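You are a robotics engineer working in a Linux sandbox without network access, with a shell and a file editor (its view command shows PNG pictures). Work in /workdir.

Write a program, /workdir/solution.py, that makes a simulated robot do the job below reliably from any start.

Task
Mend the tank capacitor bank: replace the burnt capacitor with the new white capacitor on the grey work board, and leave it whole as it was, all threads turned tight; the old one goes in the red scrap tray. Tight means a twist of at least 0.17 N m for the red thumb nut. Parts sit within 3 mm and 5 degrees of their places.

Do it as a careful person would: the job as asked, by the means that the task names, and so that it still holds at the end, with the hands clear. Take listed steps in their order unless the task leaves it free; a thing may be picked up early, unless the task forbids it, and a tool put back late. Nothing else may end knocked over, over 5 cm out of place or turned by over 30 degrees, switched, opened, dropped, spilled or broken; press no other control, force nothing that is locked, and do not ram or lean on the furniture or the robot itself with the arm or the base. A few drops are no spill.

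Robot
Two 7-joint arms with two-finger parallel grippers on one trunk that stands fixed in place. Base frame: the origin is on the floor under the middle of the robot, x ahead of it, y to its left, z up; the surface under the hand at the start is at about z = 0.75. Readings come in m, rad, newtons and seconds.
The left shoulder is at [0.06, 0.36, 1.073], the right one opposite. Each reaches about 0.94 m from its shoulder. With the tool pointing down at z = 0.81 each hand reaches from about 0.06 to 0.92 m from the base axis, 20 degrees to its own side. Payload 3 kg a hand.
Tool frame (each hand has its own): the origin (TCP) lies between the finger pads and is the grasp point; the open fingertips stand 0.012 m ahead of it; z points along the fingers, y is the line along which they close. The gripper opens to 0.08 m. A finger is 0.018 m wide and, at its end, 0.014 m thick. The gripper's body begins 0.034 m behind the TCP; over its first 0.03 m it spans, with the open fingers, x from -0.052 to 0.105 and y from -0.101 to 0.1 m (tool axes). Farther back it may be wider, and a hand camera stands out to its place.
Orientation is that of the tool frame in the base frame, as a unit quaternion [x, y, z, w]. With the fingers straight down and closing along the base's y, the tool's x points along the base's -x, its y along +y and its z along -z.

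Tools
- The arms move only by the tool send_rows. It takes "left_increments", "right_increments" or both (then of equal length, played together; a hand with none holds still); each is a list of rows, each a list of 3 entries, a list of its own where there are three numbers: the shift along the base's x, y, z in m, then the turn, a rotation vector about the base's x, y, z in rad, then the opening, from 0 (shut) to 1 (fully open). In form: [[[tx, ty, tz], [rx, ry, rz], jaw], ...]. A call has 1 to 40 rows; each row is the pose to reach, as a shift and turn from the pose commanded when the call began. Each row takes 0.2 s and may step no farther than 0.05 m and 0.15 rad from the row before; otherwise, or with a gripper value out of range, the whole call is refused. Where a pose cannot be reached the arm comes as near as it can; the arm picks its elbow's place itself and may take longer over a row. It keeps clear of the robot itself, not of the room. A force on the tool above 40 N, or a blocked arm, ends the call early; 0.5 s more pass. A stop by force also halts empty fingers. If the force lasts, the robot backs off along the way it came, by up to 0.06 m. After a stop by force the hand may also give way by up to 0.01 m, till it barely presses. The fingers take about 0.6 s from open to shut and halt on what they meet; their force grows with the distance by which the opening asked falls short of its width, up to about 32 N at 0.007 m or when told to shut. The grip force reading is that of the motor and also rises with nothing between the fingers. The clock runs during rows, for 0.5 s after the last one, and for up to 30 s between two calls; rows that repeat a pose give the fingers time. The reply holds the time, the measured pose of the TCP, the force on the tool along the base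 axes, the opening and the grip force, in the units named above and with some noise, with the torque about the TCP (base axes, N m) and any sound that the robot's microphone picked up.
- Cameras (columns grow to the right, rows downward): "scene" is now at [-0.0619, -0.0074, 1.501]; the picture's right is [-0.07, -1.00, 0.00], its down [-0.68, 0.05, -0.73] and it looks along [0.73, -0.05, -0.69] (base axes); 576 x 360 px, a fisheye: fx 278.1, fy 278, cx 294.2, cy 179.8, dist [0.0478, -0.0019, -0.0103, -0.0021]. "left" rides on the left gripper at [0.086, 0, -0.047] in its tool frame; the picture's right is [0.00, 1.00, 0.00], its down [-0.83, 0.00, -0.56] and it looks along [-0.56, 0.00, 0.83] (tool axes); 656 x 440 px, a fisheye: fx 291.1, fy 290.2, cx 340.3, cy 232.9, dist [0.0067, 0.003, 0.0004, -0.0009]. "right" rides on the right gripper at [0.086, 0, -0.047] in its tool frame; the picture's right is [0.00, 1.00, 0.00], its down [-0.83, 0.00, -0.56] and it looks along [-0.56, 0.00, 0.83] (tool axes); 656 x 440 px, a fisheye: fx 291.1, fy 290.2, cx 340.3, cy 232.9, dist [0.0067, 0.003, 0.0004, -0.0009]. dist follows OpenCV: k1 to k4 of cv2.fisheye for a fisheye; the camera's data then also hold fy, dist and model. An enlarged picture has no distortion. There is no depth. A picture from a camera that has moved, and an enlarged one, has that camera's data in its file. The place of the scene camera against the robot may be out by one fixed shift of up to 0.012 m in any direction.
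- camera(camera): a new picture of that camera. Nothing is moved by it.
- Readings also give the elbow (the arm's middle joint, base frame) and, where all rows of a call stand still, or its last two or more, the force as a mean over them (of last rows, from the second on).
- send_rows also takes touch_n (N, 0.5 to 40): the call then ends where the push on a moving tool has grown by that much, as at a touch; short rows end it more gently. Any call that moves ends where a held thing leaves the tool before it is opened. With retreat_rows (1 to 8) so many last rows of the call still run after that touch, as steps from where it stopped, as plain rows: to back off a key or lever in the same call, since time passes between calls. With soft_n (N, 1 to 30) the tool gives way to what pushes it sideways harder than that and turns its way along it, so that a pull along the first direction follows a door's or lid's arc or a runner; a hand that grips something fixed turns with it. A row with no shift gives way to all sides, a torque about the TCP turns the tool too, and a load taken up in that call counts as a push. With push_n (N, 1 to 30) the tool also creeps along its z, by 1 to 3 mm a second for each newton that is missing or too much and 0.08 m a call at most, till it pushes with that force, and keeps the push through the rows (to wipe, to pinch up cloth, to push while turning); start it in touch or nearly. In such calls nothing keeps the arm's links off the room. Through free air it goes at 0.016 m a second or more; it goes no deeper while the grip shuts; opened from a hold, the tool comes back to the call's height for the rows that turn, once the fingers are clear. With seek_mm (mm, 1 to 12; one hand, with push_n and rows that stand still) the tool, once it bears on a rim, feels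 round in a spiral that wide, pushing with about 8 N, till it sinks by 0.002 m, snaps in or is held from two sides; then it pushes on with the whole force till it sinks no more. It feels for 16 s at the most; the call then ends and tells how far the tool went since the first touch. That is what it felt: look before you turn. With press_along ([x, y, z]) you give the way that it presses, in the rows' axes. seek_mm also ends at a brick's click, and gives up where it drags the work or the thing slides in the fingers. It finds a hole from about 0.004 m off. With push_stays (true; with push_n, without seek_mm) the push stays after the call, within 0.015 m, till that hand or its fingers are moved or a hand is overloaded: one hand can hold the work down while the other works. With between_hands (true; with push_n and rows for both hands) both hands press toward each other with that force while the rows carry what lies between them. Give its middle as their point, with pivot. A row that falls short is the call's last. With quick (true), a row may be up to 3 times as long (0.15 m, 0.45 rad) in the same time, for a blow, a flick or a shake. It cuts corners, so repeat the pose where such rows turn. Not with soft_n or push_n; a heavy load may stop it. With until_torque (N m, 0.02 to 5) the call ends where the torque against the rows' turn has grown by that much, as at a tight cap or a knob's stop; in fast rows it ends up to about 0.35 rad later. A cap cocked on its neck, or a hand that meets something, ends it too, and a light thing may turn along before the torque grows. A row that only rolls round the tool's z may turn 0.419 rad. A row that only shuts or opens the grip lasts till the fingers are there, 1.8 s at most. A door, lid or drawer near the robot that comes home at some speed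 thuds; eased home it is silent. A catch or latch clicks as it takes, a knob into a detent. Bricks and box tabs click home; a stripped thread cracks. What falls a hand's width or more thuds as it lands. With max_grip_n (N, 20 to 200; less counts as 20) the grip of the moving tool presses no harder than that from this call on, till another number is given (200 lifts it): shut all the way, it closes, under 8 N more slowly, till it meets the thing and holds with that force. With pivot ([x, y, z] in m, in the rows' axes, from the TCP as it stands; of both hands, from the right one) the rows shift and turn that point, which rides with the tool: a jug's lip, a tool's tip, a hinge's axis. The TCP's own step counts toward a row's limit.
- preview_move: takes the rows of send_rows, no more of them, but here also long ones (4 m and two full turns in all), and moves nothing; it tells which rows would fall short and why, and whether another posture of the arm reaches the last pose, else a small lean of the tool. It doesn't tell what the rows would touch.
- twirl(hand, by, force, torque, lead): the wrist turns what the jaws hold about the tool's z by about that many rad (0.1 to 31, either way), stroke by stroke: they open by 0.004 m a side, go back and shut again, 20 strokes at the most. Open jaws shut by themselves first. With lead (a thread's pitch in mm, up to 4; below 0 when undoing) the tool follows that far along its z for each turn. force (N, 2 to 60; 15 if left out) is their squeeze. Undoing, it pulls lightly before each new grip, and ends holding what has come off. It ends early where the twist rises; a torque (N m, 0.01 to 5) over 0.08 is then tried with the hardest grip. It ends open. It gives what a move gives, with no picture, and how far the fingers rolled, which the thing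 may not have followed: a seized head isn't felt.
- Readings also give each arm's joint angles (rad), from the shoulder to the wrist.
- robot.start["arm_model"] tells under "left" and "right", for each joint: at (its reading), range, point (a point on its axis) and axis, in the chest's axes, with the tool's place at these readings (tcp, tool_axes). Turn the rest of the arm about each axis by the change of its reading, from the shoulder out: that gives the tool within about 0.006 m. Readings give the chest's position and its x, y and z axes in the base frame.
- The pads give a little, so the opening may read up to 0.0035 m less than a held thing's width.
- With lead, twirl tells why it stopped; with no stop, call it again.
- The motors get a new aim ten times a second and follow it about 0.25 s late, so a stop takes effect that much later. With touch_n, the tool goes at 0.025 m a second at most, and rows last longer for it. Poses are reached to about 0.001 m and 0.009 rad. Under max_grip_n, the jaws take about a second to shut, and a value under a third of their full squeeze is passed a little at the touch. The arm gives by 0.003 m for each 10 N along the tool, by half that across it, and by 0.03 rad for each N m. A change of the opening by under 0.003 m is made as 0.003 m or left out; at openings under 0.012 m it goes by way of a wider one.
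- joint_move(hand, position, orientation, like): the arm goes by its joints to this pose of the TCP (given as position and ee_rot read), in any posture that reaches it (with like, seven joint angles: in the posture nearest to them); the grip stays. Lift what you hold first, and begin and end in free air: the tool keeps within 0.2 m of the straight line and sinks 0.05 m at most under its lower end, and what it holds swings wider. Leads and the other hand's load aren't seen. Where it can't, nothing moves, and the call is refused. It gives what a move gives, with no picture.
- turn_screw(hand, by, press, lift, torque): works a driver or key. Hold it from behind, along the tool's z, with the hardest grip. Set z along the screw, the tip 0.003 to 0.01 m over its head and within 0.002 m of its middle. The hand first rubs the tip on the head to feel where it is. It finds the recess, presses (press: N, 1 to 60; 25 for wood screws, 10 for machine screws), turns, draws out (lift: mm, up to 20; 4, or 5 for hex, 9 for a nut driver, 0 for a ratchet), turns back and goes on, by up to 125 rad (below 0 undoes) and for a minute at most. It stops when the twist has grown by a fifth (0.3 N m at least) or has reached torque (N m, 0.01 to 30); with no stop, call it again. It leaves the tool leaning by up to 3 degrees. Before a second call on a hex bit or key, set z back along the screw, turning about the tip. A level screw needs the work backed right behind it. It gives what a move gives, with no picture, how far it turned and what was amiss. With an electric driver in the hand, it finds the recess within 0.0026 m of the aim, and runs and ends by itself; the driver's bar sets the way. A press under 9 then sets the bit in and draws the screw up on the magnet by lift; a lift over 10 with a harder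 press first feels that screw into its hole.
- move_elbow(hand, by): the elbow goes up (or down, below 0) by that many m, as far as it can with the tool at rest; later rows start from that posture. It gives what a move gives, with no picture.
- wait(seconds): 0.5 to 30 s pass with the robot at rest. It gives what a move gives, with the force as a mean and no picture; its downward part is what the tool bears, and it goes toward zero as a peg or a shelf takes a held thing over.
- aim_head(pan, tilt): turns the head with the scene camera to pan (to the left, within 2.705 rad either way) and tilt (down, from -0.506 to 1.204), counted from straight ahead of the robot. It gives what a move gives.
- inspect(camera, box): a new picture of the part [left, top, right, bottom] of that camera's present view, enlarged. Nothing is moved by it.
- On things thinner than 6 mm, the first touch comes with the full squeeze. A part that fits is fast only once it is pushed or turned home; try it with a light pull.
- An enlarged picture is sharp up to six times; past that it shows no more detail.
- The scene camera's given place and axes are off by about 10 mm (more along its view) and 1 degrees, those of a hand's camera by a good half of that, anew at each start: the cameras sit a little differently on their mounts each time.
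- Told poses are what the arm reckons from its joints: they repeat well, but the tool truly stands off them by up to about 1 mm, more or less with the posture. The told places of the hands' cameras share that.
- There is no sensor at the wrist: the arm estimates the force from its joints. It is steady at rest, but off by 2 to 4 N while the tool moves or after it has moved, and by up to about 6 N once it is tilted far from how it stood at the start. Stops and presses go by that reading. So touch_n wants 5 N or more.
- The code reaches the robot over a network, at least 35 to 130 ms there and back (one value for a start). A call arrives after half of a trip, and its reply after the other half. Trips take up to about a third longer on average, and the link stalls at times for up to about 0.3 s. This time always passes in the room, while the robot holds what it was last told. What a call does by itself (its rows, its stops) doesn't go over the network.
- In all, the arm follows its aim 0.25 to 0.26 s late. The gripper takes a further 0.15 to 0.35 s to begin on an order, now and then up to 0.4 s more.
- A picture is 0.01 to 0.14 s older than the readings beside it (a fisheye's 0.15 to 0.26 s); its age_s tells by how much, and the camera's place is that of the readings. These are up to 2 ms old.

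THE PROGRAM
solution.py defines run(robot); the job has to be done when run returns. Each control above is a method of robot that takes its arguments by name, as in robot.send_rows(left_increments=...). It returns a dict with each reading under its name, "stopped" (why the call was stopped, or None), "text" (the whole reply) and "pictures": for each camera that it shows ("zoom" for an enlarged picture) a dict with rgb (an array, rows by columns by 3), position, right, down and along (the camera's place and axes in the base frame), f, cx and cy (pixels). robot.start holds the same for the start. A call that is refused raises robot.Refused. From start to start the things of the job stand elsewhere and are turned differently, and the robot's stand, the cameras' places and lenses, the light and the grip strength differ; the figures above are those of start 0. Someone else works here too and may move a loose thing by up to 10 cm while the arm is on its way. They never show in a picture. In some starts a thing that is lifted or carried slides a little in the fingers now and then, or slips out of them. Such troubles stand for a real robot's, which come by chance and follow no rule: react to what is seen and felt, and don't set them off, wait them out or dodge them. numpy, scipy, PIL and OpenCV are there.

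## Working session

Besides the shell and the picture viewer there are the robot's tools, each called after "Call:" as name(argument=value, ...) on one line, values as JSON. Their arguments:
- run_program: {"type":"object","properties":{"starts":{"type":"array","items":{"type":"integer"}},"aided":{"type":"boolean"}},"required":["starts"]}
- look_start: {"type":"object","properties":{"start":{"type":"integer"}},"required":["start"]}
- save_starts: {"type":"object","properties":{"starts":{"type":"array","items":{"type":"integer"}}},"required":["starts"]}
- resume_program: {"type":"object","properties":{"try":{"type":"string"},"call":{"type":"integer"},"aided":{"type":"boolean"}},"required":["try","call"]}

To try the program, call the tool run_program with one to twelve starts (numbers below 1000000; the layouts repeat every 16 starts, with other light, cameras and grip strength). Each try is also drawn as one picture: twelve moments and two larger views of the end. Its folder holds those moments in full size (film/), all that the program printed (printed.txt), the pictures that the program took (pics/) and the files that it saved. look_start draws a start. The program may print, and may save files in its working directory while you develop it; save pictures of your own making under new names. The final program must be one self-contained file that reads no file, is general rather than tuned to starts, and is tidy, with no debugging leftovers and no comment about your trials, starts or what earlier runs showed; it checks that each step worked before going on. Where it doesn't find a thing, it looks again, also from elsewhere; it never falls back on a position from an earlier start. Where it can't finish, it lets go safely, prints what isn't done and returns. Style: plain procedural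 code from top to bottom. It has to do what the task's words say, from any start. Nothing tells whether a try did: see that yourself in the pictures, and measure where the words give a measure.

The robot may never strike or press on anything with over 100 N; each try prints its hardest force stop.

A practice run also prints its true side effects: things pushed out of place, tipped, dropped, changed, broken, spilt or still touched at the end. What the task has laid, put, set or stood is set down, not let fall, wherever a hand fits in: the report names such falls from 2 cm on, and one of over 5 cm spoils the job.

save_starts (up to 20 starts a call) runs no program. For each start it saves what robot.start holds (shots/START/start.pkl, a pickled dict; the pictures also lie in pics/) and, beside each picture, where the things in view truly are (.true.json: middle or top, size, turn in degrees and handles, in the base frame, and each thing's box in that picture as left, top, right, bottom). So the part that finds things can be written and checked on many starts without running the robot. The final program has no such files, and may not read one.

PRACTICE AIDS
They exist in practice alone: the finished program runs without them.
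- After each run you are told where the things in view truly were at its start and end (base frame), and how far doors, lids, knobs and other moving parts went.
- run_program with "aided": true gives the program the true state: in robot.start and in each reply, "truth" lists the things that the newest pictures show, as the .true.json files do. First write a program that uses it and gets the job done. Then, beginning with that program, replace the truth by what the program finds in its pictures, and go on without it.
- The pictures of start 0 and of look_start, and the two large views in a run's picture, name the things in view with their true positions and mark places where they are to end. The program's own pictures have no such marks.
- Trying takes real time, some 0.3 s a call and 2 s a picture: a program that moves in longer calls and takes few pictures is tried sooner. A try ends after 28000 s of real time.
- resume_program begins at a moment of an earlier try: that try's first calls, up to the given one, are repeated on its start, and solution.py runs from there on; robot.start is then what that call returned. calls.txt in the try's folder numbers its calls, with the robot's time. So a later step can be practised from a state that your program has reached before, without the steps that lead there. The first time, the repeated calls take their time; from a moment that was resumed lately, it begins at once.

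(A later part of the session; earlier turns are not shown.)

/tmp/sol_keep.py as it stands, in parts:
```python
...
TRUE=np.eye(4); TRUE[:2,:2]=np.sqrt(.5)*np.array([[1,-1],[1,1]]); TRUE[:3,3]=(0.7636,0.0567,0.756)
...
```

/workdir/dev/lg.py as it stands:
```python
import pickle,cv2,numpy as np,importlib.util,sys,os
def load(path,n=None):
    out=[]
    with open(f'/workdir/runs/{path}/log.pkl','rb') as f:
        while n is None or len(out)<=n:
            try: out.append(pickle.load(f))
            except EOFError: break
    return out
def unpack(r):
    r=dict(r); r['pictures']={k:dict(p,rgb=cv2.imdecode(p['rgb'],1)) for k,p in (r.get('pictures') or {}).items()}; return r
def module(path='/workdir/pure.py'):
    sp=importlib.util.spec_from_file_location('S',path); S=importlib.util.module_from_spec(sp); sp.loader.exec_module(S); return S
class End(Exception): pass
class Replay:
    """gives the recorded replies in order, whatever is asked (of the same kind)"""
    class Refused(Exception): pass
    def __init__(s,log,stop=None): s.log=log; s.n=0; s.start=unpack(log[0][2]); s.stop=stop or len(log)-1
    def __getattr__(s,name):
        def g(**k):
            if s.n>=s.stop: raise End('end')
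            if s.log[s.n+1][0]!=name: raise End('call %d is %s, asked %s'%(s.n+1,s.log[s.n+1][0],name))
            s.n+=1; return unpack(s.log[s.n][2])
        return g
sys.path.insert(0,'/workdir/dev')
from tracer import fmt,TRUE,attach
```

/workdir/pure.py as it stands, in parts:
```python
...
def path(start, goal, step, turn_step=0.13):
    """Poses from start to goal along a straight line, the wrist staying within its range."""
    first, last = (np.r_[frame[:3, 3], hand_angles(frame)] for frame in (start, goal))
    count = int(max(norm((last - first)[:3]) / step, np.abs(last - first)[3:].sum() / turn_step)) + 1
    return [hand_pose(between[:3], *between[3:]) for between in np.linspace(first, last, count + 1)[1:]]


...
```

Call:
run_program(starts=[1,2,3,4,5,6,7,8,9,10,12,14], aided=true)

```text
start 1: the program ran to its end; ended at 220 s after 92 calls; force stops 0; side effects: none; picture: runs/017_start1/film.png
truly, at the start (base frame, m): white capacitor middle [0.802, 0.095, 0.796], turned -135.0 degrees; white capacitor middle [0.776, 0.069, 0.796], turned -135.0 degrees; white capacitor middle [0.83, 0.013, 0.782], turned -85.0 degrees; white capacitor middle [0.725, 0.018, 0.796], turned -135.0 degrees; copper bus bar middle [0.764, 0.057, 0.824], turned -135.0 degrees; blue spacer sleeve middle [0.823, 0.116, 0.828], turned -135.0 degrees; blue spacer sleeve middle [0.704, -0.003, 0.828], turned -135.0 degrees; yellow guard middle [0.764, 0.057, 0.846], turned -135.0 degrees; red thumb nut middle [0.823, 0.116, 0.847], turned -135.0 degrees; red thumb nut middle [0.704, -0.003, 0.847], turned -135.0 degrees; burnt capacitor middle [0.751, 0.044, 0.796], turned -135.0 degrees; red scrap tray top [0.559, -0.099, 0.76], turned -135.0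 degrees; red scrap tray middle [0.559, -0.099, 0.77], turned -135.0 degrees; tank bank leaflet middle [0.83, -0.187, 0.883], turned -136.0 degrees; capacitor bank base middle [0.764, 0.057, 0.806], turned -135.0 degrees; grey work board middle [0.764, 0.057, 0.758], turned -135.0 degrees
truly, at the end (base frame, m): white capacitor middle [0.803, 0.095, 0.796], turned -135.0 degrees; white capacitor middle [0.777, 0.07, 0.796], turned -135.0 degrees; white capacitor middle [0.831, 0.013, 0.782], turned -85.0 degrees; white capacitor middle [0.726, 0.02, 0.796], turned -135.0 degrees; copper bus bar middle [0.765, 0.058, 0.824], turned -135.0 degrees; blue spacer sleeve middle [0.824, 0.117, 0.828], turned -135.0 degrees; blue spacer sleeve middle [0.705, -0.001, 0.828], turned -136.0 degrees; yellow guard middle [0.765, 0.058, 0.846], turned -135.0 degrees; red thumb nut middle [0.819, 0.162, 0.762], turned 88.0 degrees; red thumb nut middle [0.788, 0.191, 0.762], turned -71.0 degrees; burnt capacitor middle [0.752, 0.045, 0.796], turned -135.0 degrees; red scrap tray top [0.559, -0.099, 0.76], turned -135.0 degrees; capacitor bank base middle [0.764, 0.057, 0.806], turned -135.0 degrees; grey work board middle [0.764, 0.057, 0.758], turned -135.0 degrees; supply lead plug middle [0.98, 0.031, 0.753], turned -135.0 degrees; tank bank leaflet middle [0.83, -0.187, 0.883], turned -136.0 degrees
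DROP nut 1 t 95.4
Looking for the nut 1 again: it slipped out of the fingers.
DROP nut 2 t 198.9
Looking for the nut 2 again: it slipped out of the fingers.
Stopped: the fingers cannot get round the nut 2. Not done: taking the bank apart, putting the burnt capacitor in the tray, fitting the new capacitor, putting the bank together, tightening the nuts.
t 220.2 cpu 8

start 2: the program ran to its end; ended at 403 s after 224 calls; force stops 1, the hardest at 40 N; side effects: bank burnt was dropped, not set down; picture: runs/017_start2/film.png
truly, at the start (base frame, m): white capacitor middle [0.802, 0.095, 0.796], turned -135.0 degrees; white capacitor middle [0.776, 0.069, 0.796], turned -135.0 degrees; white capacitor middle [0.667, -0.073, 0.782], turned 123.0 degrees; white capacitor middle [0.725, 0.019, 0.796], turned -135.0 degrees; copper bus bar middle [0.764, 0.057, 0.824], turned -135.0 degrees; blue spacer sleeve middle [0.704, -0.003, 0.828], turned -135.0 degrees; yellow guard middle [0.764, 0.057, 0.846], turned -135.0 degrees; red thumb nut middle [0.823, 0.116, 0.847], turned -135.0 degrees; red thumb nut middle [0.704, -0.003, 0.847], turned -135.0 degrees; burnt capacitor middle [0.751, 0.044, 0.796], turned -135.0 degrees; red scrap tray top [0.559, -0.099, 0.76], turned -135.0 degrees; red scrap tray middle [0.559, -0.099, 0.77], turned -135.0 degrees; tank bank leaflet middle [0.827, -0.183, 0.883], turned -135.0 degrees
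truly, at the end (base frame, m): white capacitor middle [0.801, 0.096, 0.796], turned -135.0 degrees; white capacitor middle [0.776, 0.07, 0.796], turned -135.0 degrees; white capacitor middle [0.667, -0.072, 0.782], turned 123.0 degrees; white capacitor middle [0.724, 0.02, 0.796], turned -135.0 degrees; copper bus bar middle [0.678, 0.142, 0.758], turned -135.0 degrees; blue spacer sleeve middle [0.675, 0.076, 0.765], turned -95.0 degrees; blue spacer sleeve middle [0.708, 0.111, 0.765], turned -110.0 degrees; yellow guard middle [0.652, 0.167, 0.759], turned -135.0 degrees; red thumb nut middle [0.833, 0.235, 0.762], turned 98.0 degrees; red thumb nut middle [0.788, 0.193, 0.762], turned 56.0 degrees; burnt capacitor middle [0.62, -0.054, 0.782], turned -96.0 degrees; red scrap tray top [0.559, -0.099, 0.76], turned -135.0 degrees; red scrap tray middle [0.559, -0.099, 0.77], turned -135.0 degrees; tank bank leaflet middle [0.827, -0.183, 0.883], turned -135.0 degrees; gate transformer board middle [0.838, -0.444, 0.764], turned 40.0 degrees; capacitor bank base middle [0.763, 0.058, 0.806], turned -135.0 degrees
DROP nut 1 t 97.8
Looking for the nut 1 again: it slipped out of the fingers.
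DROP sleeve 1 t 249.4
Looking for the sleeve 1 again: it slipped out of the fingers.
DROP sleeve 1 t 277.1
Looking for the sleeve 1 again: it slipped out of the fingers.
DROP sleeve 2 t 321.1
Looking for the sleeve 2 again: it slipped out of the fingers.
DROP burnt capacitor t 385.8
Looking for the burnt capacitor again: it slipped out of the fingers.
Stopped: the hand cannot get to where it is needed. Not done: putting the burnt capacitor in the tray, fitting the new capacitor, putting the bank together, tightening the nuts.
t 403.2 cpu 20

start 3: the program ran to its end; ended at 296 s after 153 calls; force stops 0; side effects: none; picture: runs/017_start3/film.png
truly, at the start (base frame, m): white capacitor middle [0.802, 0.095, 0.796], turned -135.0 degrees; white capacitor middle [0.776, 0.069, 0.796], turned -135.0 degrees; white capacitor middle [0.645, -0.123, 0.782], turned 136.0 degrees; white capacitor middle [0.725, 0.019, 0.796], turned -135.0 degrees; copper bus bar middle [0.764, 0.057, 0.824], turned -135.0 degrees; blue spacer sleeve middle [0.704, -0.003, 0.828], turned -135.0 degrees; yellow guard middle [0.764, 0.057, 0.846], turned -135.0 degrees; red thumb nut middle [0.823, 0.116, 0.847], turned -135.0 degrees; red thumb nut middle [0.704, -0.003, 0.847], turned -135.0 degrees; burnt capacitor middle [0.751, 0.044, 0.796], turned -135.0 degrees; red scrap tray top [0.559, -0.099, 0.76], turned -135.0 degrees; red scrap tray middle [0.559, -0.099, 0.77], turned -135.0 degrees; tank bank leaflet middle [0.827, -0.183, 0.883], turned -135.0 degrees; capacitor bank base middle [0.764, 0.057, 0.806], turned -135.0 degrees; grey work board middle [0.764, 0.057, 0.758], turned -135.0 degrees
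truly, at the end (base frame, m): white capacitor middle [0.803, 0.094, 0.796], turned -135.0 degrees; white capacitor middle [0.777, 0.069, 0.796], turned -135.0 degrees; white capacitor middle [0.645, -0.123, 0.782], turned 136.0 degrees; white capacitor middle [0.726, 0.018, 0.796], turned -135.0 degrees; copper bus bar middle [0.724, 0.088, 0.766], turned -135.0 degrees; blue spacer sleeve middle [0.675, 0.077, 0.765], turned -135.0 degrees; blue spacer sleeve middle [0.699, 0.113, 0.765], turned 108.0 degrees; yellow guard middle [0.653, 0.167, 0.759], turned -135.0 degrees; red thumb nut middle [0.834, 0.235, 0.762], turned 98.0 degrees; red thumb nut middle [0.789, 0.189, 0.762], turned 49.0 degrees; burnt capacitor middle [0.751, 0.043, 0.796], turned -135.0 degrees; red scrap tray top [0.559, -0.099, 0.76], turned -135.0 degrees; capacitor bank base middle [0.764, 0.056, 0.806], turned -135.0 degrees; grey work board middle [0.764, 0.056, 0.758], turned -135.0 degrees; tank bank leaflet middle [0.827, -0.183, 0.883], turned -135.0 degrees; red scrap tray middle [0.559, -0.099, 0.77], turned -135.0 degrees
truly, parts that move: bench supply voltage knob turns from 0 (shut) to 270 (open) degrees: 0 at the start, 0 to 0 on the way, 0 at the end; bench supply current limit knob turns from 0 (shut) to 270 (open) degrees: 135 at the start, 135 to 135 on the way, 135 at the end
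DROP sleeve 1 t 213.9
Looking for the sleeve 1 again: it slipped out of the fingers.
DROP bus bar t 274.4
Looking for the bus bar again: it slipped out of the fingers.
Stopped: the fingers cannot get round the bus bar. Not done: taking the bank apart, putting the burnt capacitor in the tray, fitting the new capacitor, putting the bank together, tightening the nuts.
t 295.5 cpu 15

start 4: the program ran to its end; ended at 375 s after 172 calls; force stops 0; side effects: bank sleeve1 on the floor; picture: runs/017_start4/film.png
truly, at the start (base frame, m): white capacitor middle [0.802, 0.095, 0.796], turned -135.0 degrees; white capacitor middle [0.776, 0.069, 0.796], turned -135.0 degrees; white capacitor middle [0.75, 0.164, 0.782], turned -9.0 degrees; white capacitor middle [0.725, 0.019, 0.796], turned -135.0 degrees; copper bus bar middle [0.764, 0.057, 0.824], turned -135.0 degrees; blue spacer sleeve middle [0.823, 0.116, 0.828], turned -135.0 degrees; blue spacer sleeve middle [0.704, -0.003, 0.828], turned -135.0 degrees; yellow guard middle [0.764, 0.057, 0.846], turned -135.0 degrees; red thumb nut middle [0.823, 0.116, 0.847], turned -135.0 degrees; red thumb nut middle [0.704, -0.003, 0.847], turned -135.0 degrees; burnt capacitor middle [0.751, 0.044, 0.796], turned -135.0 degrees; red scrap tray top [0.61, -0.146, 0.76], turned 115.0 degrees; red scrap tray middle [0.61, -0.146, 0.77], turned 115.0 degrees; tank bank leaflet middle [0.827, -0.183, 0.883], turned -135.0 degrees; capacitor bank base middle [0.764, 0.057, 0.806], turned -135.0 degrees; gate transformer board middle [0.838, -0.444, 0.764], turned 40.0 degrees
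truly, at the end (base frame, m): white capacitor middle [0.801, 0.096, 0.796], turned -135.0 degrees; white capacitor middle [0.776, 0.071, 0.796], turned -135.0 degrees; white capacitor middle [0.75, 0.164, 0.782], turned -9.0 degrees; white capacitor middle [0.725, 0.02, 0.796], turned -135.0 degrees; copper bus bar middle [0.763, 0.058, 0.824], turned -135.0 degrees; blue spacer sleeve middle [0.653, 0.056, 0.765], turned -151.0 degrees; yellow guard middle [0.654, 0.168, 0.759], turned -135.0 degrees; red thumb nut middle [0.834, 0.236, 0.762], turned 52.0 degrees; red thumb nut middle [0.799, 0.202, 0.762], turned 60.0 degrees; burnt capacitor middle [0.751, 0.045, 0.796], turned -135.0 degrees; red scrap tray top [0.61, -0.146, 0.76], turned 115.0 degrees; pliers middle [1.174, 0.337, 0.758], turned -129.0 degrees; red scrap tray middle [0.61, -0.146, 0.77], turned 115.0 degrees
truly, parts that move: bench supply voltage knob turns from 0 (shut) to 270 (open) degrees: 0 at the start, 0 to 0 on the way, 0 at the end
DROP nut 1 t 100.6
Looking for the nut 1 again: it slipped out of the fingers.
DROP sleeve 1 t 255.9
Looking for the sleeve 1 again: it slipped out of the fingers.
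DROP sleeve 2 t 302.5
Looking for the sleeve 2 again: it slipped out of the fingers.
Stopped: the sleeve 2 cannot be found. Not done: taking the bank apart, putting the burnt capacitor in the tray, fitting the new capacitor, putting the bank together, tightening the nuts.
t 375.0 cpu 16

start 5: the program ran to its end; ended at 239 s after 96 calls; force stops 0; side effects: none; picture: runs/017_start5/film.png
truly, at the start (base frame, m): white capacitor middle [0.802, 0.095, 0.796], turned -135.0 degrees; white capacitor middle [0.776, 0.069, 0.796], turned -135.0 degrees; white capacitor middle [0.642, -0.158, 0.782], turned -144.0 degrees; white capacitor middle [0.725, 0.019, 0.796], turned -135.0 degrees; copper bus bar middle [0.764, 0.057, 0.824], turned -135.0 degrees; blue spacer sleeve middle [0.704, -0.003, 0.828], turned -135.0 degrees; yellow guard middle [0.764, 0.057, 0.846], turned -135.0 degrees; red thumb nut middle [0.823, 0.116, 0.847], turned -135.0 degrees; red thumb nut middle [0.704, -0.003, 0.847], turned -135.0 degrees; burnt capacitor middle [0.751, 0.044, 0.796], turned -135.0 degrees; red scrap tray top [0.595, -0.047, 0.76], turned -110.0 degrees; red scrap tray middle [0.595, -0.047, 0.77], turned -110.0 degrees; tank bank leaflet middle [0.82, -0.196, 0.883], turned -136.0 degrees; capacitor bank base middle [0.764, 0.057, 0.806], turned -135.0 degrees; grey work board middle [0.764, 0.057, 0.758], turned -135.0 degrees
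truly, at the end (base frame, m): white capacitor middle [0.803, 0.094, 0.796], turned -135.0 degrees; white capacitor middle [0.777, 0.068, 0.796], turned -135.0 degrees; white capacitor middle [0.642, -0.159, 0.782], turned -144.0 degrees; white capacitor middle [0.726, 0.018, 0.796], turned -135.0 degrees; copper bus bar middle [0.764, 0.056, 0.824], turned -135.0 degrees; blue spacer sleeve middle [0.824, 0.115, 0.828], turned -135.0 degrees; blue spacer sleeve middle [0.705, -0.003, 0.828], turned -136.0 degrees; yellow guard middle [0.764, 0.056, 0.846], turned -135.0 degrees; red thumb nut middle [0.827, 0.149, 0.769], turned 135.0 degrees; red thumb nut middle [0.789, 0.19, 0.762], turned -32.0 degrees; burnt capacitor middle [0.752, 0.043, 0.796], turned -135.0 degrees; red scrap tray top [0.595, -0.048, 0.76], turned -110.0 degrees; capacitor bank base middle [0.764, 0.056, 0.806], turned -135.0 degrees; grey work board middle [0.764, 0.056, 0.758], turned -135.0 degrees; supply lead plug middle [0.98, 0.032, 0.753], turned -135.0 degrees; tank bank leaflet middle [0.82, -0.196, 0.883], turned -136.0 degrees
DROP nut 1 t 97.7
Looking for the nut 1 again: it slipped out of the fingers.
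DROP nut 2 t 210.7
Looking for the nut 2 again: it slipped out of the fingers.
Stopped: the fingers cannot get round the nut 2. Not done: taking the bank apart, putting the burnt capacitor in the tray, fitting the new capacitor, putting the bank together, tightening the nuts.
t 238.7 cpu 7

start 6: the program ran to its end; ended at 482 s after 246 calls; force stops 0; side effects: none; picture: runs/017_start6/film.png
truly, at the start (base frame, m): white capacitor middle [0.802, 0.095, 0.796], turned -135.0 degrees; white capacitor middle [0.776, 0.069, 0.796], turned -135.0 degrees; white capacitor middle [0.6, -0.025, 0.782], turned -9.0 degrees; white capacitor middle [0.725, 0.018, 0.796], turned -135.0 degrees; copper bus bar middle [0.764, 0.057, 0.824], turned -135.0 degrees; blue spacer sleeve middle [0.823, 0.116, 0.828], turned -135.0 degrees; blue spacer sleeve middle [0.704, -0.003, 0.828], turned -135.0 degrees; yellow guard middle [0.764, 0.057, 0.846], turned -135.0 degrees; red thumb nut middle [0.823, 0.116, 0.847], turned -135.0 degrees; red thumb nut middle [0.704, -0.003, 0.847], turned -135.0 degrees; burnt capacitor middle [0.751, 0.044, 0.796], turned -135.0 degrees; red scrap tray top [0.559, -0.099, 0.76], turned -135.0 degrees; red scrap tray middle [0.559, -0.099, 0.77], turned -135.0 degrees; tank bank leaflet middle [0.841, -0.166, 0.883], turned -135.0 degrees; capacitor bank base middle [0.764, 0.057, 0.806], turned -135.0 degrees
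truly, at the end (base frame, m): white capacitor middle [0.802, 0.094, 0.796], turned -135.0 degrees; white capacitor middle [0.776, 0.068, 0.796], turned -135.0 degrees; white capacitor middle [0.6, -0.025, 0.782], turned -9.0 degrees; white capacitor middle [0.725, 0.017, 0.796], turned -135.0 degrees; copper bus bar middle [0.678, 0.142, 0.758], turned -135.0 degrees; blue spacer sleeve middle [0.674, 0.076, 0.765], turned -100.0 degrees; blue spacer sleeve middle [0.738, 0.118, 0.765], turned -154.0 degrees; yellow guard middle [0.652, 0.167, 0.759], turned -136.0 degrees; red thumb nut middle [0.833, 0.235, 0.762], turned 99.0 degrees; red thumb nut middle [0.788, 0.189, 0.762], turned 152.0 degrees; burnt capacitor middle [0.738, 0.044, 0.791], turned -130.0 degrees; red scrap tray top [0.559, -0.099, 0.76], turned -135.0 degrees; red scrap tray middle [0.559, -0.099, 0.77], turned -135.0 degrees; tank bank leaflet middle [0.841, -0.166, 0.883], turned -135.0 degrees; gate transformer board middle [0.838, -0.444, 0.764], turned 40.0 degrees; driver board middle [0.908, -0.35, 0.76], turned 47.0 degrees
truly, parts that move: bench supply voltage knob turns from 0 (shut) to 270 (open) degrees: 0 at the start, 0 to 0 on the way, 0 at the end
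DROP nut 1 t 98.3
Looking for the nut 1 again: it slipped out of the fingers.
DROP sleeve 1 t 248.0
Looking for the sleeve 1 again: it slipped out of the fingers.
DROP bus bar t 310.4
Looking for the bus bar again: it slipped out of the fingers.
DROP bus bar t 339.6
Looking for the bus bar again: it slipped out of the fingers.
DROP bus bar t 368.4
Looking for the bus bar again: it slipped out of the fingers.
DROP burnt capacitor t 414.8
Looking for the burnt capacitor again: it slipped out of the fingers.
Stopped: the hand cannot get to where it is needed. Not done: putting the burnt capacitor in the tray, fitting the new capacitor, putting the bank together, tightening the nuts.
t 482.1 cpu 43

start 7: the program ran to its end; ended at 256 s after 111 calls; force stops 0; side effects: none; picture: runs/017_start7/film.png
truly, at the start (base frame, m): white capacitor middle [0.802, 0.095, 0.796], turned -135.0 degrees; white capacitor middle [0.776, 0.069, 0.796], turned -135.0 degrees; white capacitor middle [0.641, -0.027, 0.782], turned 0.0 degrees; white capacitor middle [0.725, 0.019, 0.796], turned -135.0 degrees; copper bus bar middle [0.764, 0.057, 0.824], turned -135.0 degrees; blue spacer sleeve middle [0.823, 0.116, 0.828], turned -135.0 degrees; blue spacer sleeve middle [0.704, -0.003, 0.828], turned -135.0 degrees; yellow guard middle [0.764, 0.057, 0.846], turned -135.0 degrees; red thumb nut middle [0.823, 0.116, 0.847], turned -135.0 degrees; red thumb nut middle [0.704, -0.003, 0.847], turned -135.0 degrees; burnt capacitor middle [0.751, 0.044, 0.796], turned -135.0 degrees; red scrap tray top [0.559, -0.099, 0.76], turned -135.0 degrees; red scrap tray middle [0.559, -0.099, 0.77], turned -135.0 degrees; tank bank leaflet middle [0.816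, -0.204, 0.883], turned -135.0 degrees; capacitor bank base middle [0.764, 0.057, 0.806], turned -135.0 degrees; grey work board middle [0.764, 0.057, 0.758], turned -135.0 degrees
truly, at the end (base frame, m): white capacitor middle [0.802, 0.095, 0.796], turned -134.0 degrees; white capacitor middle [0.777, 0.069, 0.796], turned -134.0 degrees; white capacitor middle [0.641, -0.027, 0.782], turned 0.0 degrees; white capacitor middle [0.728, 0.017, 0.796], turned -134.0 degrees; copper bus bar middle [0.765, 0.056, 0.824], turned -134.0 degrees; blue spacer sleeve middle [0.823, 0.117, 0.828], turned -134.0 degrees; blue spacer sleeve middle [0.707, -0.005, 0.828], turned -134.0 degrees; yellow guard middle [0.765, 0.056, 0.846], turned -134.0 degrees; red thumb nut middle [0.829, 0.172, 0.762], turned -179.0 degrees; red thumb nut middle [0.79, 0.192, 0.762], turned 56.0 degrees; burnt capacitor middle [0.753, 0.043, 0.796], turned -134.0 degrees; red scrap tray top [0.559, -0.099, 0.76], turned -135.0 degrees; capacitor bank base middle [0.765, 0.056, 0.806], turned -133.0 degrees; grey work board middle [0.764, 0.057, 0.758], turned -135.0 degrees; supply lead plug middle [0.98, 0.032, 0.753], turned -135.0 degrees; tank bank leaflet middle [0.816, -0.204, 0.883], turned -135.0 degrees
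truly, parts that move: bench supply voltage knob turns from 0 (shut) to 270 (open) degrees: 0 at the start, 0 to 0 on the way, 0 at the end
DROP nut 1 t 95.6
Looking for the nut 1 again: it slipped out of the fingers.
DROP nut 2 t 204.8
Looking for the nut 2 again: it slipped out of the fingers.
DROP nut 2 t 236.2
Looking for the nut 2 again: it slipped out of the fingers.
Stopped: the fingers cannot get round the nut 2. Not done: taking the bank apart, putting the burnt capacitor in the tray, fitting the new capacitor, putting the bank together, tightening the nuts.
t 255.6 cpu 8

start 8: the program ran to its end; ended at 499 s after 259 calls; force stops 0; side effects: bank capacitor3 on the floor; picture: runs/017_start8/film.png
truly, at the start (base frame, m): white capacitor middle [0.802, 0.095, 0.796], turned -135.0 degrees; white capacitor middle [0.776, 0.069, 0.796], turned -135.0 degrees; white capacitor middle [0.654, -0.026, 0.782], turned 121.0 degrees; white capacitor middle [0.725, 0.018, 0.796], turned -135.0 degrees; copper bus bar middle [0.764, 0.057, 0.824], turned -135.0 degrees; blue spacer sleeve middle [0.704, -0.003, 0.828], turned -135.0 degrees; yellow guard middle [0.764, 0.057, 0.846], turned -135.0 degrees; red thumb nut middle [0.823, 0.116, 0.847], turned -135.0 degrees; red thumb nut middle [0.704, -0.003, 0.847], turned -135.0 degrees; burnt capacitor middle [0.751, 0.044, 0.796], turned -135.0 degrees; red scrap tray top [0.559, -0.099, 0.76], turned -135.0 degrees; red scrap tray middle [0.559, -0.099, 0.77], turned -135.0 degrees; tank bank leaflet middle [0.827, -0.184, 0.883], turned -135.0 degrees; capacitor bank base middle [0.764, 0.057, 0.806], turned -135.0 degrees; grey work board middle [0.764, 0.057, 0.758], turned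 -135.0 degrees
truly, at the end (base frame, m): white capacitor middle [0.803, 0.092, 0.796], turned -136.0 degrees; white capacitor middle [0.777, 0.067, 0.796], turned -136.0 degrees; white capacitor middle [0.411, 0.281, 0.013], turned -21.0 degrees; white capacitor middle [0.725, 0.017, 0.796], turned -136.0 degrees; copper bus bar middle [0.678, 0.141, 0.758], turned -135.0 degrees; blue spacer sleeve middle [0.675, 0.076, 0.765], turned -123.0 degrees; blue spacer sleeve middle [0.708, 0.111, 0.765], turned -137.0 degrees; yellow guard middle [0.651, 0.168, 0.759], turned -135.0 degrees; red thumb nut middle [0.833, 0.235, 0.762], turned 51.0 degrees; red thumb nut middle [0.788, 0.188, 0.762], turned 98.0 degrees; burnt capacitor middle [0.558, -0.1, 0.786], turned -77.0 degrees; red scrap tray top [0.559, -0.099, 0.76], turned -135.0 degrees; red scrap tray middle [0.559, -0.099, 0.77], turned -135.0 degrees
truly, parts that move: bench supply current limit knob turns from 0 (shut) to 270 (open) degrees: 135 at the start, 135 to 135 on the way, 135 at the end
DROP nut 1 t 95.3
Looking for the nut 1 again: it slipped out of the fingers.
DROP guard t 240.4
Looking for the guard again: it slipped out of the fingers.
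DROP guard t 269.7
DROP sleeve 2 t 307.7
Looking for the sleeve 2 again: it slipped out of the fingers.
DROP bus bar t 357.2
Looking for the bus bar again: it slipped out of the fingers.
DROP new capacitor t 422.8
Looking for the new capacitor again: it slipped out of the fingers.
Stopped: the new capacitor cannot be found. Not done: fitting the new capacitor, putting the bank together, tightening the nuts.
t 499.0 cpu 34

start 9: the program ran to its end; ended at 267 s after 142 calls; force stops 0; side effects: none; picture: runs/017_start9/film.png
truly, at the start (base frame, m): white capacitor middle [0.802, 0.095, 0.796], turned -135.0 degrees; white capacitor middle [0.776, 0.069, 0.796], turned -135.0 degrees; white capacitor middle [0.643, -0.027, 0.782], turned 134.0 degrees; white capacitor middle [0.725, 0.018, 0.796], turned -135.0 degrees; copper bus bar middle [0.764, 0.057, 0.824], turned -135.0 degrees; blue spacer sleeve middle [0.823, 0.116, 0.828], turned -135.0 degrees; blue spacer sleeve middle [0.704, -0.003, 0.828], turned -135.0 degrees; yellow guard middle [0.764, 0.057, 0.846], turned -135.0 degrees; red thumb nut middle [0.823, 0.116, 0.847], turned -135.0 degrees; red thumb nut middle [0.704, -0.003, 0.847], turned -135.0 degrees; burnt capacitor middle [0.751, 0.044, 0.796], turned -135.0 degrees; red scrap tray top [0.559, -0.099, 0.76], turned -135.0 degrees; red scrap tray middle [0.559, -0.099, 0.77], turned -135.0 degrees; tank bank leaflet middle [0.827, -0.184, 0.883], turned -135.0 degrees
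truly, at the end (base frame, m): white capacitor middle [0.803, 0.093, 0.796], turned -135.0 degrees; white capacitor middle [0.777, 0.068, 0.796], turned -136.0 degrees; white capacitor middle [0.644, -0.027, 0.782], turned 134.0 degrees; white capacitor middle [0.726, 0.018, 0.796], turned -136.0 degrees; copper bus bar middle [0.764, 0.056, 0.824], turned -136.0 degrees; blue spacer sleeve middle [0.824, 0.114, 0.828], turned -136.0 degrees; blue spacer sleeve middle [0.704, -0.003, 0.828], turned -136.0 degrees; yellow guard middle [0.722, 0.098, 0.775], turned -124.0 degrees; red thumb nut middle [0.834, 0.234, 0.762], turned 100.0 degrees; red thumb nut middle [0.787, 0.189, 0.762], turned -170.0 degrees; burnt capacitor middle [0.751, 0.043, 0.796], turned -136.0 degrees; red scrap tray top [0.559, -0.099, 0.76], turned -135.0 degrees; capacitor bank base middle [0.764, 0.056, 0.806], turned -135.0 degrees; grey work board middle [0.764, 0.056, 0.758], turned -135.0 degrees; tank bank leaflet middle [0.827, -0.184, 0.883], turned -135.0 degrees; red scrap tray middle [0.559, -0.099, 0.77], turned -135.0 degrees
DROP nut 1 t 94.3
Looking for the nut 1 again: it slipped out of the fingers.
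DROP nut 1 t 120.9
Looking for the nut 1 again: it slipped out of the fingers.
DROP nut 1 t 148.0
DROP guard t 247.6
Looking for the guard again: it slipped out of the fingers.
Stopped: the fingers cannot get round the guard. Not done: taking the bank apart, putting the burnt capacitor in the tray, fitting the new capacitor, putting the bank together, tightening the nuts.
t 267.4 cpu 11

start 10: the program ran to its end; ended at 240 s after 109 calls; force stops 0; side effects: none; picture: runs/017_start10/film.png
truly, at the start (base frame, m): white capacitor middle [0.802, 0.095, 0.796], turned -135.0 degrees; white capacitor middle [0.776, 0.069, 0.796], turned -135.0 degrees; white capacitor middle [0.752, 0.147, 0.782], turned 106.0 degrees; white capacitor middle [0.725, 0.019, 0.796], turned -135.0 degrees; copper bus bar middle [0.764, 0.057, 0.824], turned -135.0 degrees; blue spacer sleeve middle [0.823, 0.116, 0.828], turned -135.0 degrees; blue spacer sleeve middle [0.704, -0.003, 0.828], turned -135.0 degrees; yellow guard middle [0.764, 0.057, 0.846], turned -135.0 degrees; red thumb nut middle [0.823, 0.116, 0.847], turned -135.0 degrees; red thumb nut middle [0.704, -0.003, 0.847], turned -135.0 degrees; burnt capacitor middle [0.751, 0.044, 0.796], turned -135.0 degrees; red scrap tray top [0.559, -0.099, 0.76], turned -135.0 degrees; red scrap tray middle [0.559, -0.099, 0.77], turned -135.0 degrees; tank bank leaflet middle [0.821, -0.193, 0.883], turned -136.0 degrees; capacitor bank base middle [0.764, 0.057, 0.806], turned -135.0 degrees; gate transformer board middle [0.838, -0.444, 0.764], turned 40.0 degrees
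truly, at the end (base frame, m): white capacitor middle [0.802, 0.094, 0.796], turned -135.0 degrees; white capacitor middle [0.777, 0.069, 0.796], turned -135.0 degrees; white capacitor middle [0.753, 0.147, 0.782], turned 106.0 degrees; white capacitor middle [0.726, 0.018, 0.796], turned -135.0 degrees; copper bus bar middle [0.764, 0.056, 0.824], turned -135.0 degrees; blue spacer sleeve middle [0.824, 0.116, 0.828], turned -135.0 degrees; blue spacer sleeve middle [0.705, -0.003, 0.828], turned -136.0 degrees; yellow guard middle [0.764, 0.056, 0.846], turned -135.0 degrees; red thumb nut middle [0.826, 0.166, 0.762], turned 178.0 degrees; red thumb nut middle [0.789, 0.19, 0.762], turned -161.0 degrees; burnt capacitor middle [0.751, 0.044, 0.796], turned -135.0 degrees; red scrap tray top [0.559, -0.099, 0.76], turned -135.0 degrees; capacitor bank base middle [0.764, 0.056, 0.806], turned -135.0 degrees; grey work board middle [0.764, 0.057, 0.758], turned -135.0 degrees; supply lead plug middle [0.98, 0.032, 0.753], turned -135.0 degrees; tank bank leaflet middle [0.821, -0.193, 0.883], turned -136.0 degrees
DROP nut 1 t 95.0
Looking for the nut 1 again: it slipped out of the fingers.
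DROP nut 1 t 120.8
Looking for the nut 1 again: it slipped out of the fingers.
DROP nut 2 t 220.4
Looking for the nut 2 again: it slipped out of the fingers.
Stopped: the fingers cannot get round the nut 2. Not done: taking the bank apart, putting the burnt capacitor in the tray, fitting the new capacitor, putting the bank together, tightening the nuts.
t 239.8 cpu 8

start 12: the program ran to its end; ended at 413 s after 200 calls; force stops 0; side effects: bank burnt was dropped, not set down; picture: runs/017_start12/film.png
truly, at the start (base frame, m): white capacitor middle [0.802, 0.095, 0.796], turned -135.0 degrees; white capacitor middle [0.776, 0.069, 0.796], turned -135.0 degrees; white capacitor middle [0.664, 0.057, 0.782], turned 66.0 degrees; white capacitor middle [0.725, 0.019, 0.796], turned -135.0 degrees; copper bus bar middle [0.764, 0.057, 0.824], turned -135.0 degrees; blue spacer sleeve middle [0.823, 0.116, 0.828], turned -135.0 degrees; blue spacer sleeve middle [0.704, -0.003, 0.828], turned -135.0 degrees; yellow guard middle [0.764, 0.057, 0.846], turned -135.0 degrees; red thumb nut middle [0.823, 0.116, 0.847], turned -135.0 degrees; red thumb nut middle [0.704, -0.003, 0.847], turned -135.0 degrees; burnt capacitor middle [0.751, 0.044, 0.796], turned -135.0 degrees; red scrap tray top [0.595, -0.057, 0.76], turned -18.0 degrees; red scrap tray middle [0.595, -0.057, 0.77], turned -18.0 degrees; tank bank leaflet middle [0.827, -0.183, 0.883], turned -135.0 degrees; capacitor bank base middle [0.764, 0.057, 0.806], turned -135.0 degrees; grey work board middle [0.764, 0.057, 0.758], turned -135.0 degrees
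truly, at the end (base frame, m): white capacitor middle [0.803, 0.095, 0.796], turned -135.0 degrees; white capacitor middle [0.778, 0.07, 0.796], turned -135.0 degrees; white capacitor middle [0.664, 0.057, 0.782], turned 66.0 degrees; white capacitor middle [0.727, 0.018, 0.796], turned -135.0 degrees; copper bus bar middle [0.599, 0.063, 0.758], turned -135.0 degrees; blue spacer sleeve middle [0.679, 0.143, 0.759], turned -135.0 degrees; blue spacer sleeve middle [0.743, 0.146, 0.765], turned -136.0 degrees; yellow guard middle [0.625, 0.193, 0.759], turned -111.0 degrees; red thumb nut middle [0.834, 0.236, 0.762], turned 99.0 degrees; red thumb nut middle [0.789, 0.191, 0.762], turned 50.0 degrees; burnt capacitor middle [0.724, 0.198, 0.763], turned -45.0 degrees; red scrap tray top [0.595, -0.057, 0.76], turned -18.0 degrees; capacitor bank base middle [0.765, 0.057, 0.806], turned -135.0 degrees; grey work board middle [0.764, 0.057, 0.758], turned -135.0 degrees; red scrap tray middle [0.595, -0.057, 0.77], turned -18.0 degrees; supply lead plug middle [0.98, 0.032, 0.753], turned -135.0 degrees
DROP guard t 193.4
Looking for the guard again: it slipped out of the fingers.
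DROP burnt capacitor t 288.9
Looking for the burnt capacitor again: it slipped out of the fingers.
Stopped: the burnt capacitor cannot be found. Not done: putting the burnt capacitor in the tray, fitting the new capacitor, putting the bank together, tightening the nuts.
t 413.0 cpu 44

start 14: the program ran to its end; ended at 490 s after 292 calls; force stops 1, the hardest at 40 N; side effects: bank bar on the floor; picture: runs/017_start14/film.png
truly, at the start (base frame, m): white capacitor middle [0.802, 0.095, 0.796], turned -135.0 degrees; white capacitor middle [0.776, 0.069, 0.796], turned -135.0 degrees; white capacitor middle [0.744, -0.086, 0.782], turned -149.0 degrees; white capacitor middle [0.725, 0.019, 0.796], turned -135.0 degrees; copper bus bar middle [0.764, 0.057, 0.824], turned -135.0 degrees; blue spacer sleeve middle [0.823, 0.116, 0.828], turned -135.0 degrees; blue spacer sleeve middle [0.704, -0.003, 0.828], turned -135.0 degrees; yellow guard middle [0.764, 0.057, 0.846], turned -135.0 degrees; red thumb nut middle [0.823, 0.116, 0.847], turned -135.0 degrees; red thumb nut middle [0.704, -0.003, 0.847], turned -135.0 degrees; burnt capacitor middle [0.751, 0.044, 0.796], turned -135.0 degrees; red scrap tray top [0.622, -0.136, 0.76], turned -46.0 degrees; tank bank leaflet middle [0.827, -0.183, 0.883], turned -135.0 degrees; red scrap tray middle [0.622, -0.136, 0.77], turned -46.0 degrees; gate transformer board middle [0.838, -0.444, 0.764], turned 40.0 degrees; capacitor bank base middle [0.764, 0.057, 0.806], turned -135.0 degrees
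truly, at the end (base frame, m): white capacitor middle [0.788, 0.081, 0.796], turned -134.0 degrees; white capacitor middle [0.763, 0.055, 0.796], turned -134.0 degrees; white capacitor middle [0.744, -0.086, 0.782], turned -149.0 degrees; white capacitor middle [0.714, 0.002, 0.796], turned -133.0 degrees; copper bus bar middle [0.606, 0.9, 0.008], turned 21.0 degrees; blue spacer sleeve middle [0.674, 0.077, 0.765], turned -140.0 degrees; blue spacer sleeve middle [0.708, 0.111, 0.765], turned -74.0 degrees; yellow guard middle [0.651, 0.168, 0.759], turned -135.0 degrees; red thumb nut middle [0.832, 0.235, 0.762], turned 56.0 degrees; red thumb nut middle [0.788, 0.188, 0.762], turned -88.0 degrees; burnt capacitor middle [0.739, 0.029, 0.796], turned -133.0 degrees; red scrap tray top [0.622, -0.136, 0.76], turned -46.0 degrees; capacitor bank base middle [0.751, 0.042, 0.806], turned -133.0 degrees; grey work board middle [0.764, 0.056, 0.758], turned -135.0 degrees; supply lead plug middle [0.98, 0.032, 0.753], turned -135.0 degrees; tank bank leaflet middle [0.827, -0.183, 0.883], turned -135.0 degrees
DROP nut 1 t 96.5
Looking for the nut 1 again: it slipped out of the fingers.
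DROP nut 1 t 124.3
Looking for the nut 1 again: it slipped out of the fingers.
DROP nut 2 t 226.0
Looking for the nut 2 again: it slipped out of the fingers.
Looking for the nut 2 again: the fingers did not close on it.
Looking for the sleeve 1 again: it slipped out of the fingers.
DROP sleeve 2 t 361.9
Looking for the sleeve 2 again: it slipped out of the fingers.
DROP sleeve 2 t 387.3
Looking for the sleeve 2 again: it slipped out of the fingers.
DROP sleeve 2 t 412.5
Looking for the sleeve 2 again: it slipped out of the fingers.
DROP bus bar t 453.6
Looking for the bus bar again: it slipped out of the fingers.
Stopped: the bus bar cannot be found. Not done: taking the bank apart, putting the burnt capacitor in the tray, fitting the new capacitor, putting the bank together, tightening the nuts.
t 490.2 cpu 24
```

```bash
cd /workdir/dev && cat > t43.py <<'EOF'
from lg import *
import glob,re
inv=np.linalg.inv
for run in sorted(glob.glob('/workdir/runs/%s_*'%sys.argv[1])):
    run=os.path.basename(run); L=load(run); tr=open(f'/workdir/runs/{run}/trace.txt').read()
    for m in re.finditer(r' (\d+) > find (.*)',tr):
        c=int(m[1]); 
        r=L[c][2] if 'left_position' in L[c][2] else L[c-1][2]; P=(inv(TRUE)@np.r_[r['left_position'],1])[:3]*1e3
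        key={'guard':'guard','nut':'nut','sleeve':'sleeve','bus':'bus bar','new':'white cap','burnt':'burnt','scrap':'tray'}[m[2].split()[0]]
        o=''
        for j in range(c,min(c+8,len(L))):
            if L[j][0]=='camera':
                T=L[j][2]['truth']; T=T['things'] if isinstance(T,dict) else T
                X=[((inv(TRUE)@np.r_[t['centre'],1])[:3]*1e3).round().astype(int).tolist()+[(t['yaw']+135+180)%360-180,t.get('tilt')] for t in T if key in t['name']]
                o=[x for x in X if not (abs(x[1])<3 and x[4]==0 and key=='white cap')]
        e=re.findall(r'examine .*',tr[m.end():].split('> find')[0])
        print(run[4:],c,m[2],'hand',P.round().astype(int),o,'|',e[-1].split('=')[1] if e else None)
EOF
python3 t43.py 017
```

```text
start1 39 nut 1 hand [-52  12 157] [[85, -1, 91, 0.0, 0], [-66, 7, 92, -10.0, 0]] |  True <-65.1 6.3 85.1 y-29.4 l0.0> parked
start1 83 nut 2 hand [ 95   8 157] [[114, 35, 6, -137.0, 180], [112, 78, 6, 64.0, 0]] |  True <114.2 35.7 0.1 y-22.2 l0.0> parked
start10 39 nut 1 hand [-22  24 157] [[84, 0, 91, 0.0, 0], [-20, 138, 0, 33.0, 180]] |  True <-21.1 137.7 -6.0 y-54.6 l0.0> parked
start10 56 nut 1 hand [ 36 111  62] [[84, 0, 91, 0.0, 0], [17, 121, 0, 20.0, 180]] |  True <16.9 120.8 -6.0 y-69.5 l0.0> parked
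start10 100 nut 2 hand [124  33 156] [[121, 33, 6, -47.0, 0], [112, 76, 6, -26.0, 180]] |  True <121.0 32.8 -0.0 y-51.8 l0.0> parked
start12 80 guard hand [  1  32 160] [[1, -1, 90, 0.0, 0]] |  True <1.4 -0.5 80.7 y0.1 l0.0> (0,0.081)
start12 149 burnt capacitor hand [-58   7 184] [[72, 128, 7, 90.0, 90]] |  False None loose
start14 39 nut 1 hand [ 32  46 157] [[84, -1, 91, 0.0, 0], [21, 66, 6, 51.0, 180]] |  True <20.1 65.4 -0.1 y-64.9 l0.0> parked
start14 66 nut 1 hand [111  81  55] [[84, -1, 91, 0.0, 0], [113, 73, 6, 62.0, 180]] |  True <112.4 73.3 -0.1 y-66.6 l0.0> parked
start14 112 nut 2 hand [ 83  -2 157] [[84, -1, 97, 7.0, 0], [111, 76, 6, 47.0, 180]] |  True <82.9 -1.7 90.7 y-0.3 l0.0> (0.084,0.0908)
start14 127 nut 2 hand [ 87   0 137] [[65, 1, 97, 12.0, 0], [110, 76, 6, 47.0, 180]] |  True <63.8 0.9 90.7 y1.9 l0.0> (0.084,0.0908)
start14 171 sleeve 1 hand [ -3  77 160] [[65, 1, 72, 1.0, 0], [-37, 50, 9, 59.0, 0]] |  True <-37.8 50.3 -0.1 y2.5 l0.0> parked
start14 209 sleeve 2 hand [ 36  21 162] [[65, 1, 72, 1.0, 0], [-1, 78, 9, 61.0, 0]] |  True <63.6 0.8 62.9 y1.7 l0.0> (0.084,0.063)
start14 226 sleeve 2 hand [-21  59 161] [[10, 38, 23, -5.0, 0], [-1, 78, 9, 61.0, 0]] |  True <9.6 38.2 13.5 y-11.5 l0.0> parked
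start14 243 sleeve 2 hand [-50  79  76] [[-41, 72, 9, -5.0, 0], [-1, 78, 9, 61.0, 0]] |  True <-41.5 71.8 -0.1 y-12.4 l0.0> parked
start14 273 bus bar hand [ -2 120 163] [[485, 708, -748, 156.0, 180]] | None
start2 39 nut 1 hand [-75   6 155] [[84, 0, 91, 0.0, 0], [-84, 1, 97, 10.0, 0]] |  True <-83.8 3.2 89.5 y-0.3 l0.0> (-0.084,0.0908)
start2 111 sleeve 1 hand [ -1  78 160] [[85, 1, 72, 0.0, 0], [-17, 61, 9, -2.0, 0]] |  True <-17.9 63.1 -1.3 y-0.2 l0.0> parked
start2 135 sleeve 1 hand [-1 80 60] [[85, 1, 72, 0.0, 0], [-4, 66, 9, 27.0, 0]] |  True <-4.9 67.7 -1.3 y-1.2 l0.0> parked
start2 173 sleeve 2 hand [ 84   3 160] [[85, 1, 72, 29.0, 0], [-1, 78, 9, 25.0, 0]] |  True <84.0 2.9 61.7 y-0.1 l0.0> (0.084,0.063)
start2 216 burnt capacitor hand [-179   23  183] [[-180, 23, 26, 39.0, 0]] | None
start3 93 sleeve 1 hand [-41  38 162] [[84, -1, 72, 0.0, 0], [-19, 56, 9, -60.0, 0]] |  True <-19.3 55.2 0.2 y-1.0 l0.0> parked
start3 144 bus bar hand [  0  89 162] [[-6, 50, 10, 0.0, 90]] |  True <-5.7 45.0 1.5 y-0.1 l32.4> parked
start4 39 nut 1 hand [-13  23 157] [] |  True <-70.9 175.0 -6.2 y-59.6 l0.0> parked
start4 111 sleeve 1 hand [-47  79  63] [[85, 1, 72, 0.0, 0], [-48, 79, 9, -15.0, 0]] |  True <-47.2 79.5 -0.2 y5.8 l0.0> parked
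start4 141 sleeve 2 hand [-38 101 161] [[-79, 78, 9, -16.0, 0]] |  False None loose
start5 39 nut 1 hand [-69   5 157] [[83, -2, 91, 0.0, 0], [-46, 10, 92, -152.0, 180]] |  True <-46.0 8.9 82.4 y-30.3 l1.6> parked
start5 85 nut 2 hand [104  15 157] [[110, 20, 13, -90.0, 90], [112, 76, 6, 103.0, 180]] |  True <119.7 19.9 13.7 y-55.7 l87.1> parked
start6 39 nut 1 hand [-37  18 158] [[83, -1, 91, 0.0, 0], [-45, 15, 92, -28.0, 0]] |  True <-45.4 14.2 85.2 y-42.4 l0.0> parked
start6 111 sleeve 1 hand [  0  76 162] [[83, -1, 72, 0.0, 0], [0, 81, 9, -1.0, 0]] |  True <0.5 79.6 0.2 y-1.0 l0.0> parked
start6 154 bus bar hand [  0 119  95] [[-2, 121, 2, 4.0, 0]] |  True <-1.4 120.1 -5.8 y3.9 l0.0> parked
start6 171 bus bar hand [  0 120  57] [[0, 122, 2, 1.0, 0]] |  True <-0.1 121.7 -5.8 y1.2 l0.0> parked
start6 188 bus bar hand [  0 120  57] [[-1, 120, 2, 3.0, 0]] |  True <-0.9 118.9 -5.8 y2.9 l0.0> parked
start6 218 burnt capacitor hand [-19  -1 185] [[-27, 9, 35, 5.0, 90]] |  False None loose
start7 39 nut 1 hand [-76   2 158] [[84, 0, 91, 0.0, 0], [-84, -1, 97, 8.0, 0]] |  True <-82.9 -1.2 91.0 y0.1 l0.0> (-0.084,0.0908)
start7 84 nut 2 hand [ 90   4 156] [[84, 0, 97, 10.0, 0], [114, 77, 6, -169.0, 0]] |  True <86.1 -0.2 91.0 y1.2 l0.0> (0.084,0.0908)
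start7 102 nut 2 hand [126  34 158] [[128, 35, 6, -44.0, 0], [114, 77, 6, -169.0, 0]] |  True <128.3 35.0 0.2 y-50.8 l0.0> parked
start8 39 nut 1 hand [-77   2 156] [[83, -2, 91, -1.0, 0], [-85, -1, 97, 6.0, 0]] |  True <-86.0 -0.7 90.7 y-0.6 l0.0> (-0.084,0.0908)
start8 103 guard hand [ -1 157 160] [[-2, 166, 3, 0.0, 0]] |  True <-2.5 165.6 -6.1 y0.4 l0.0> parked
start8 148 sleeve 2 hand [-49  76 129] [[-49, 79, 9, -5.0, 0], [-1, 78, 9, -2.0, 0]] |  True <-49.7 78.4 -0.1 y26.2 l0.0> parked
start8 182 bus bar hand [ -1 120  58] [[0, 119, 2, 0.0, 0]] |  True <-1.4 118.6 -6.1 y0.1 l0.0> parked
start8 227 new capacitor hand [-128   17  184] [[53, -3, 40, -1.0, 0], [-91, 408, -743, 114.0, 90]] |  False None loose
start9 39 nut 1 hand [-31  20 157] [[84, -1, 91, 0.0, 0], [-33, 63, 6, -35.0, 0]] |  True <-34.2 62.0 -0.2 y-49.9 l0.0> parked
start9 63 nut 1 hand [24 71 59] [[84, -1, 91, 0.0, 0], [4, 67, 6, -35.0, 0]] |  True <2.7 66.7 -0.2 y-50.7 l0.0> parked
start9 133 guard hand [ -1  61 160] [[0, 59, 19, 11.0, 15]] |  True <-0.7 55.1 9.9 y11.3 l16.1> parked
```

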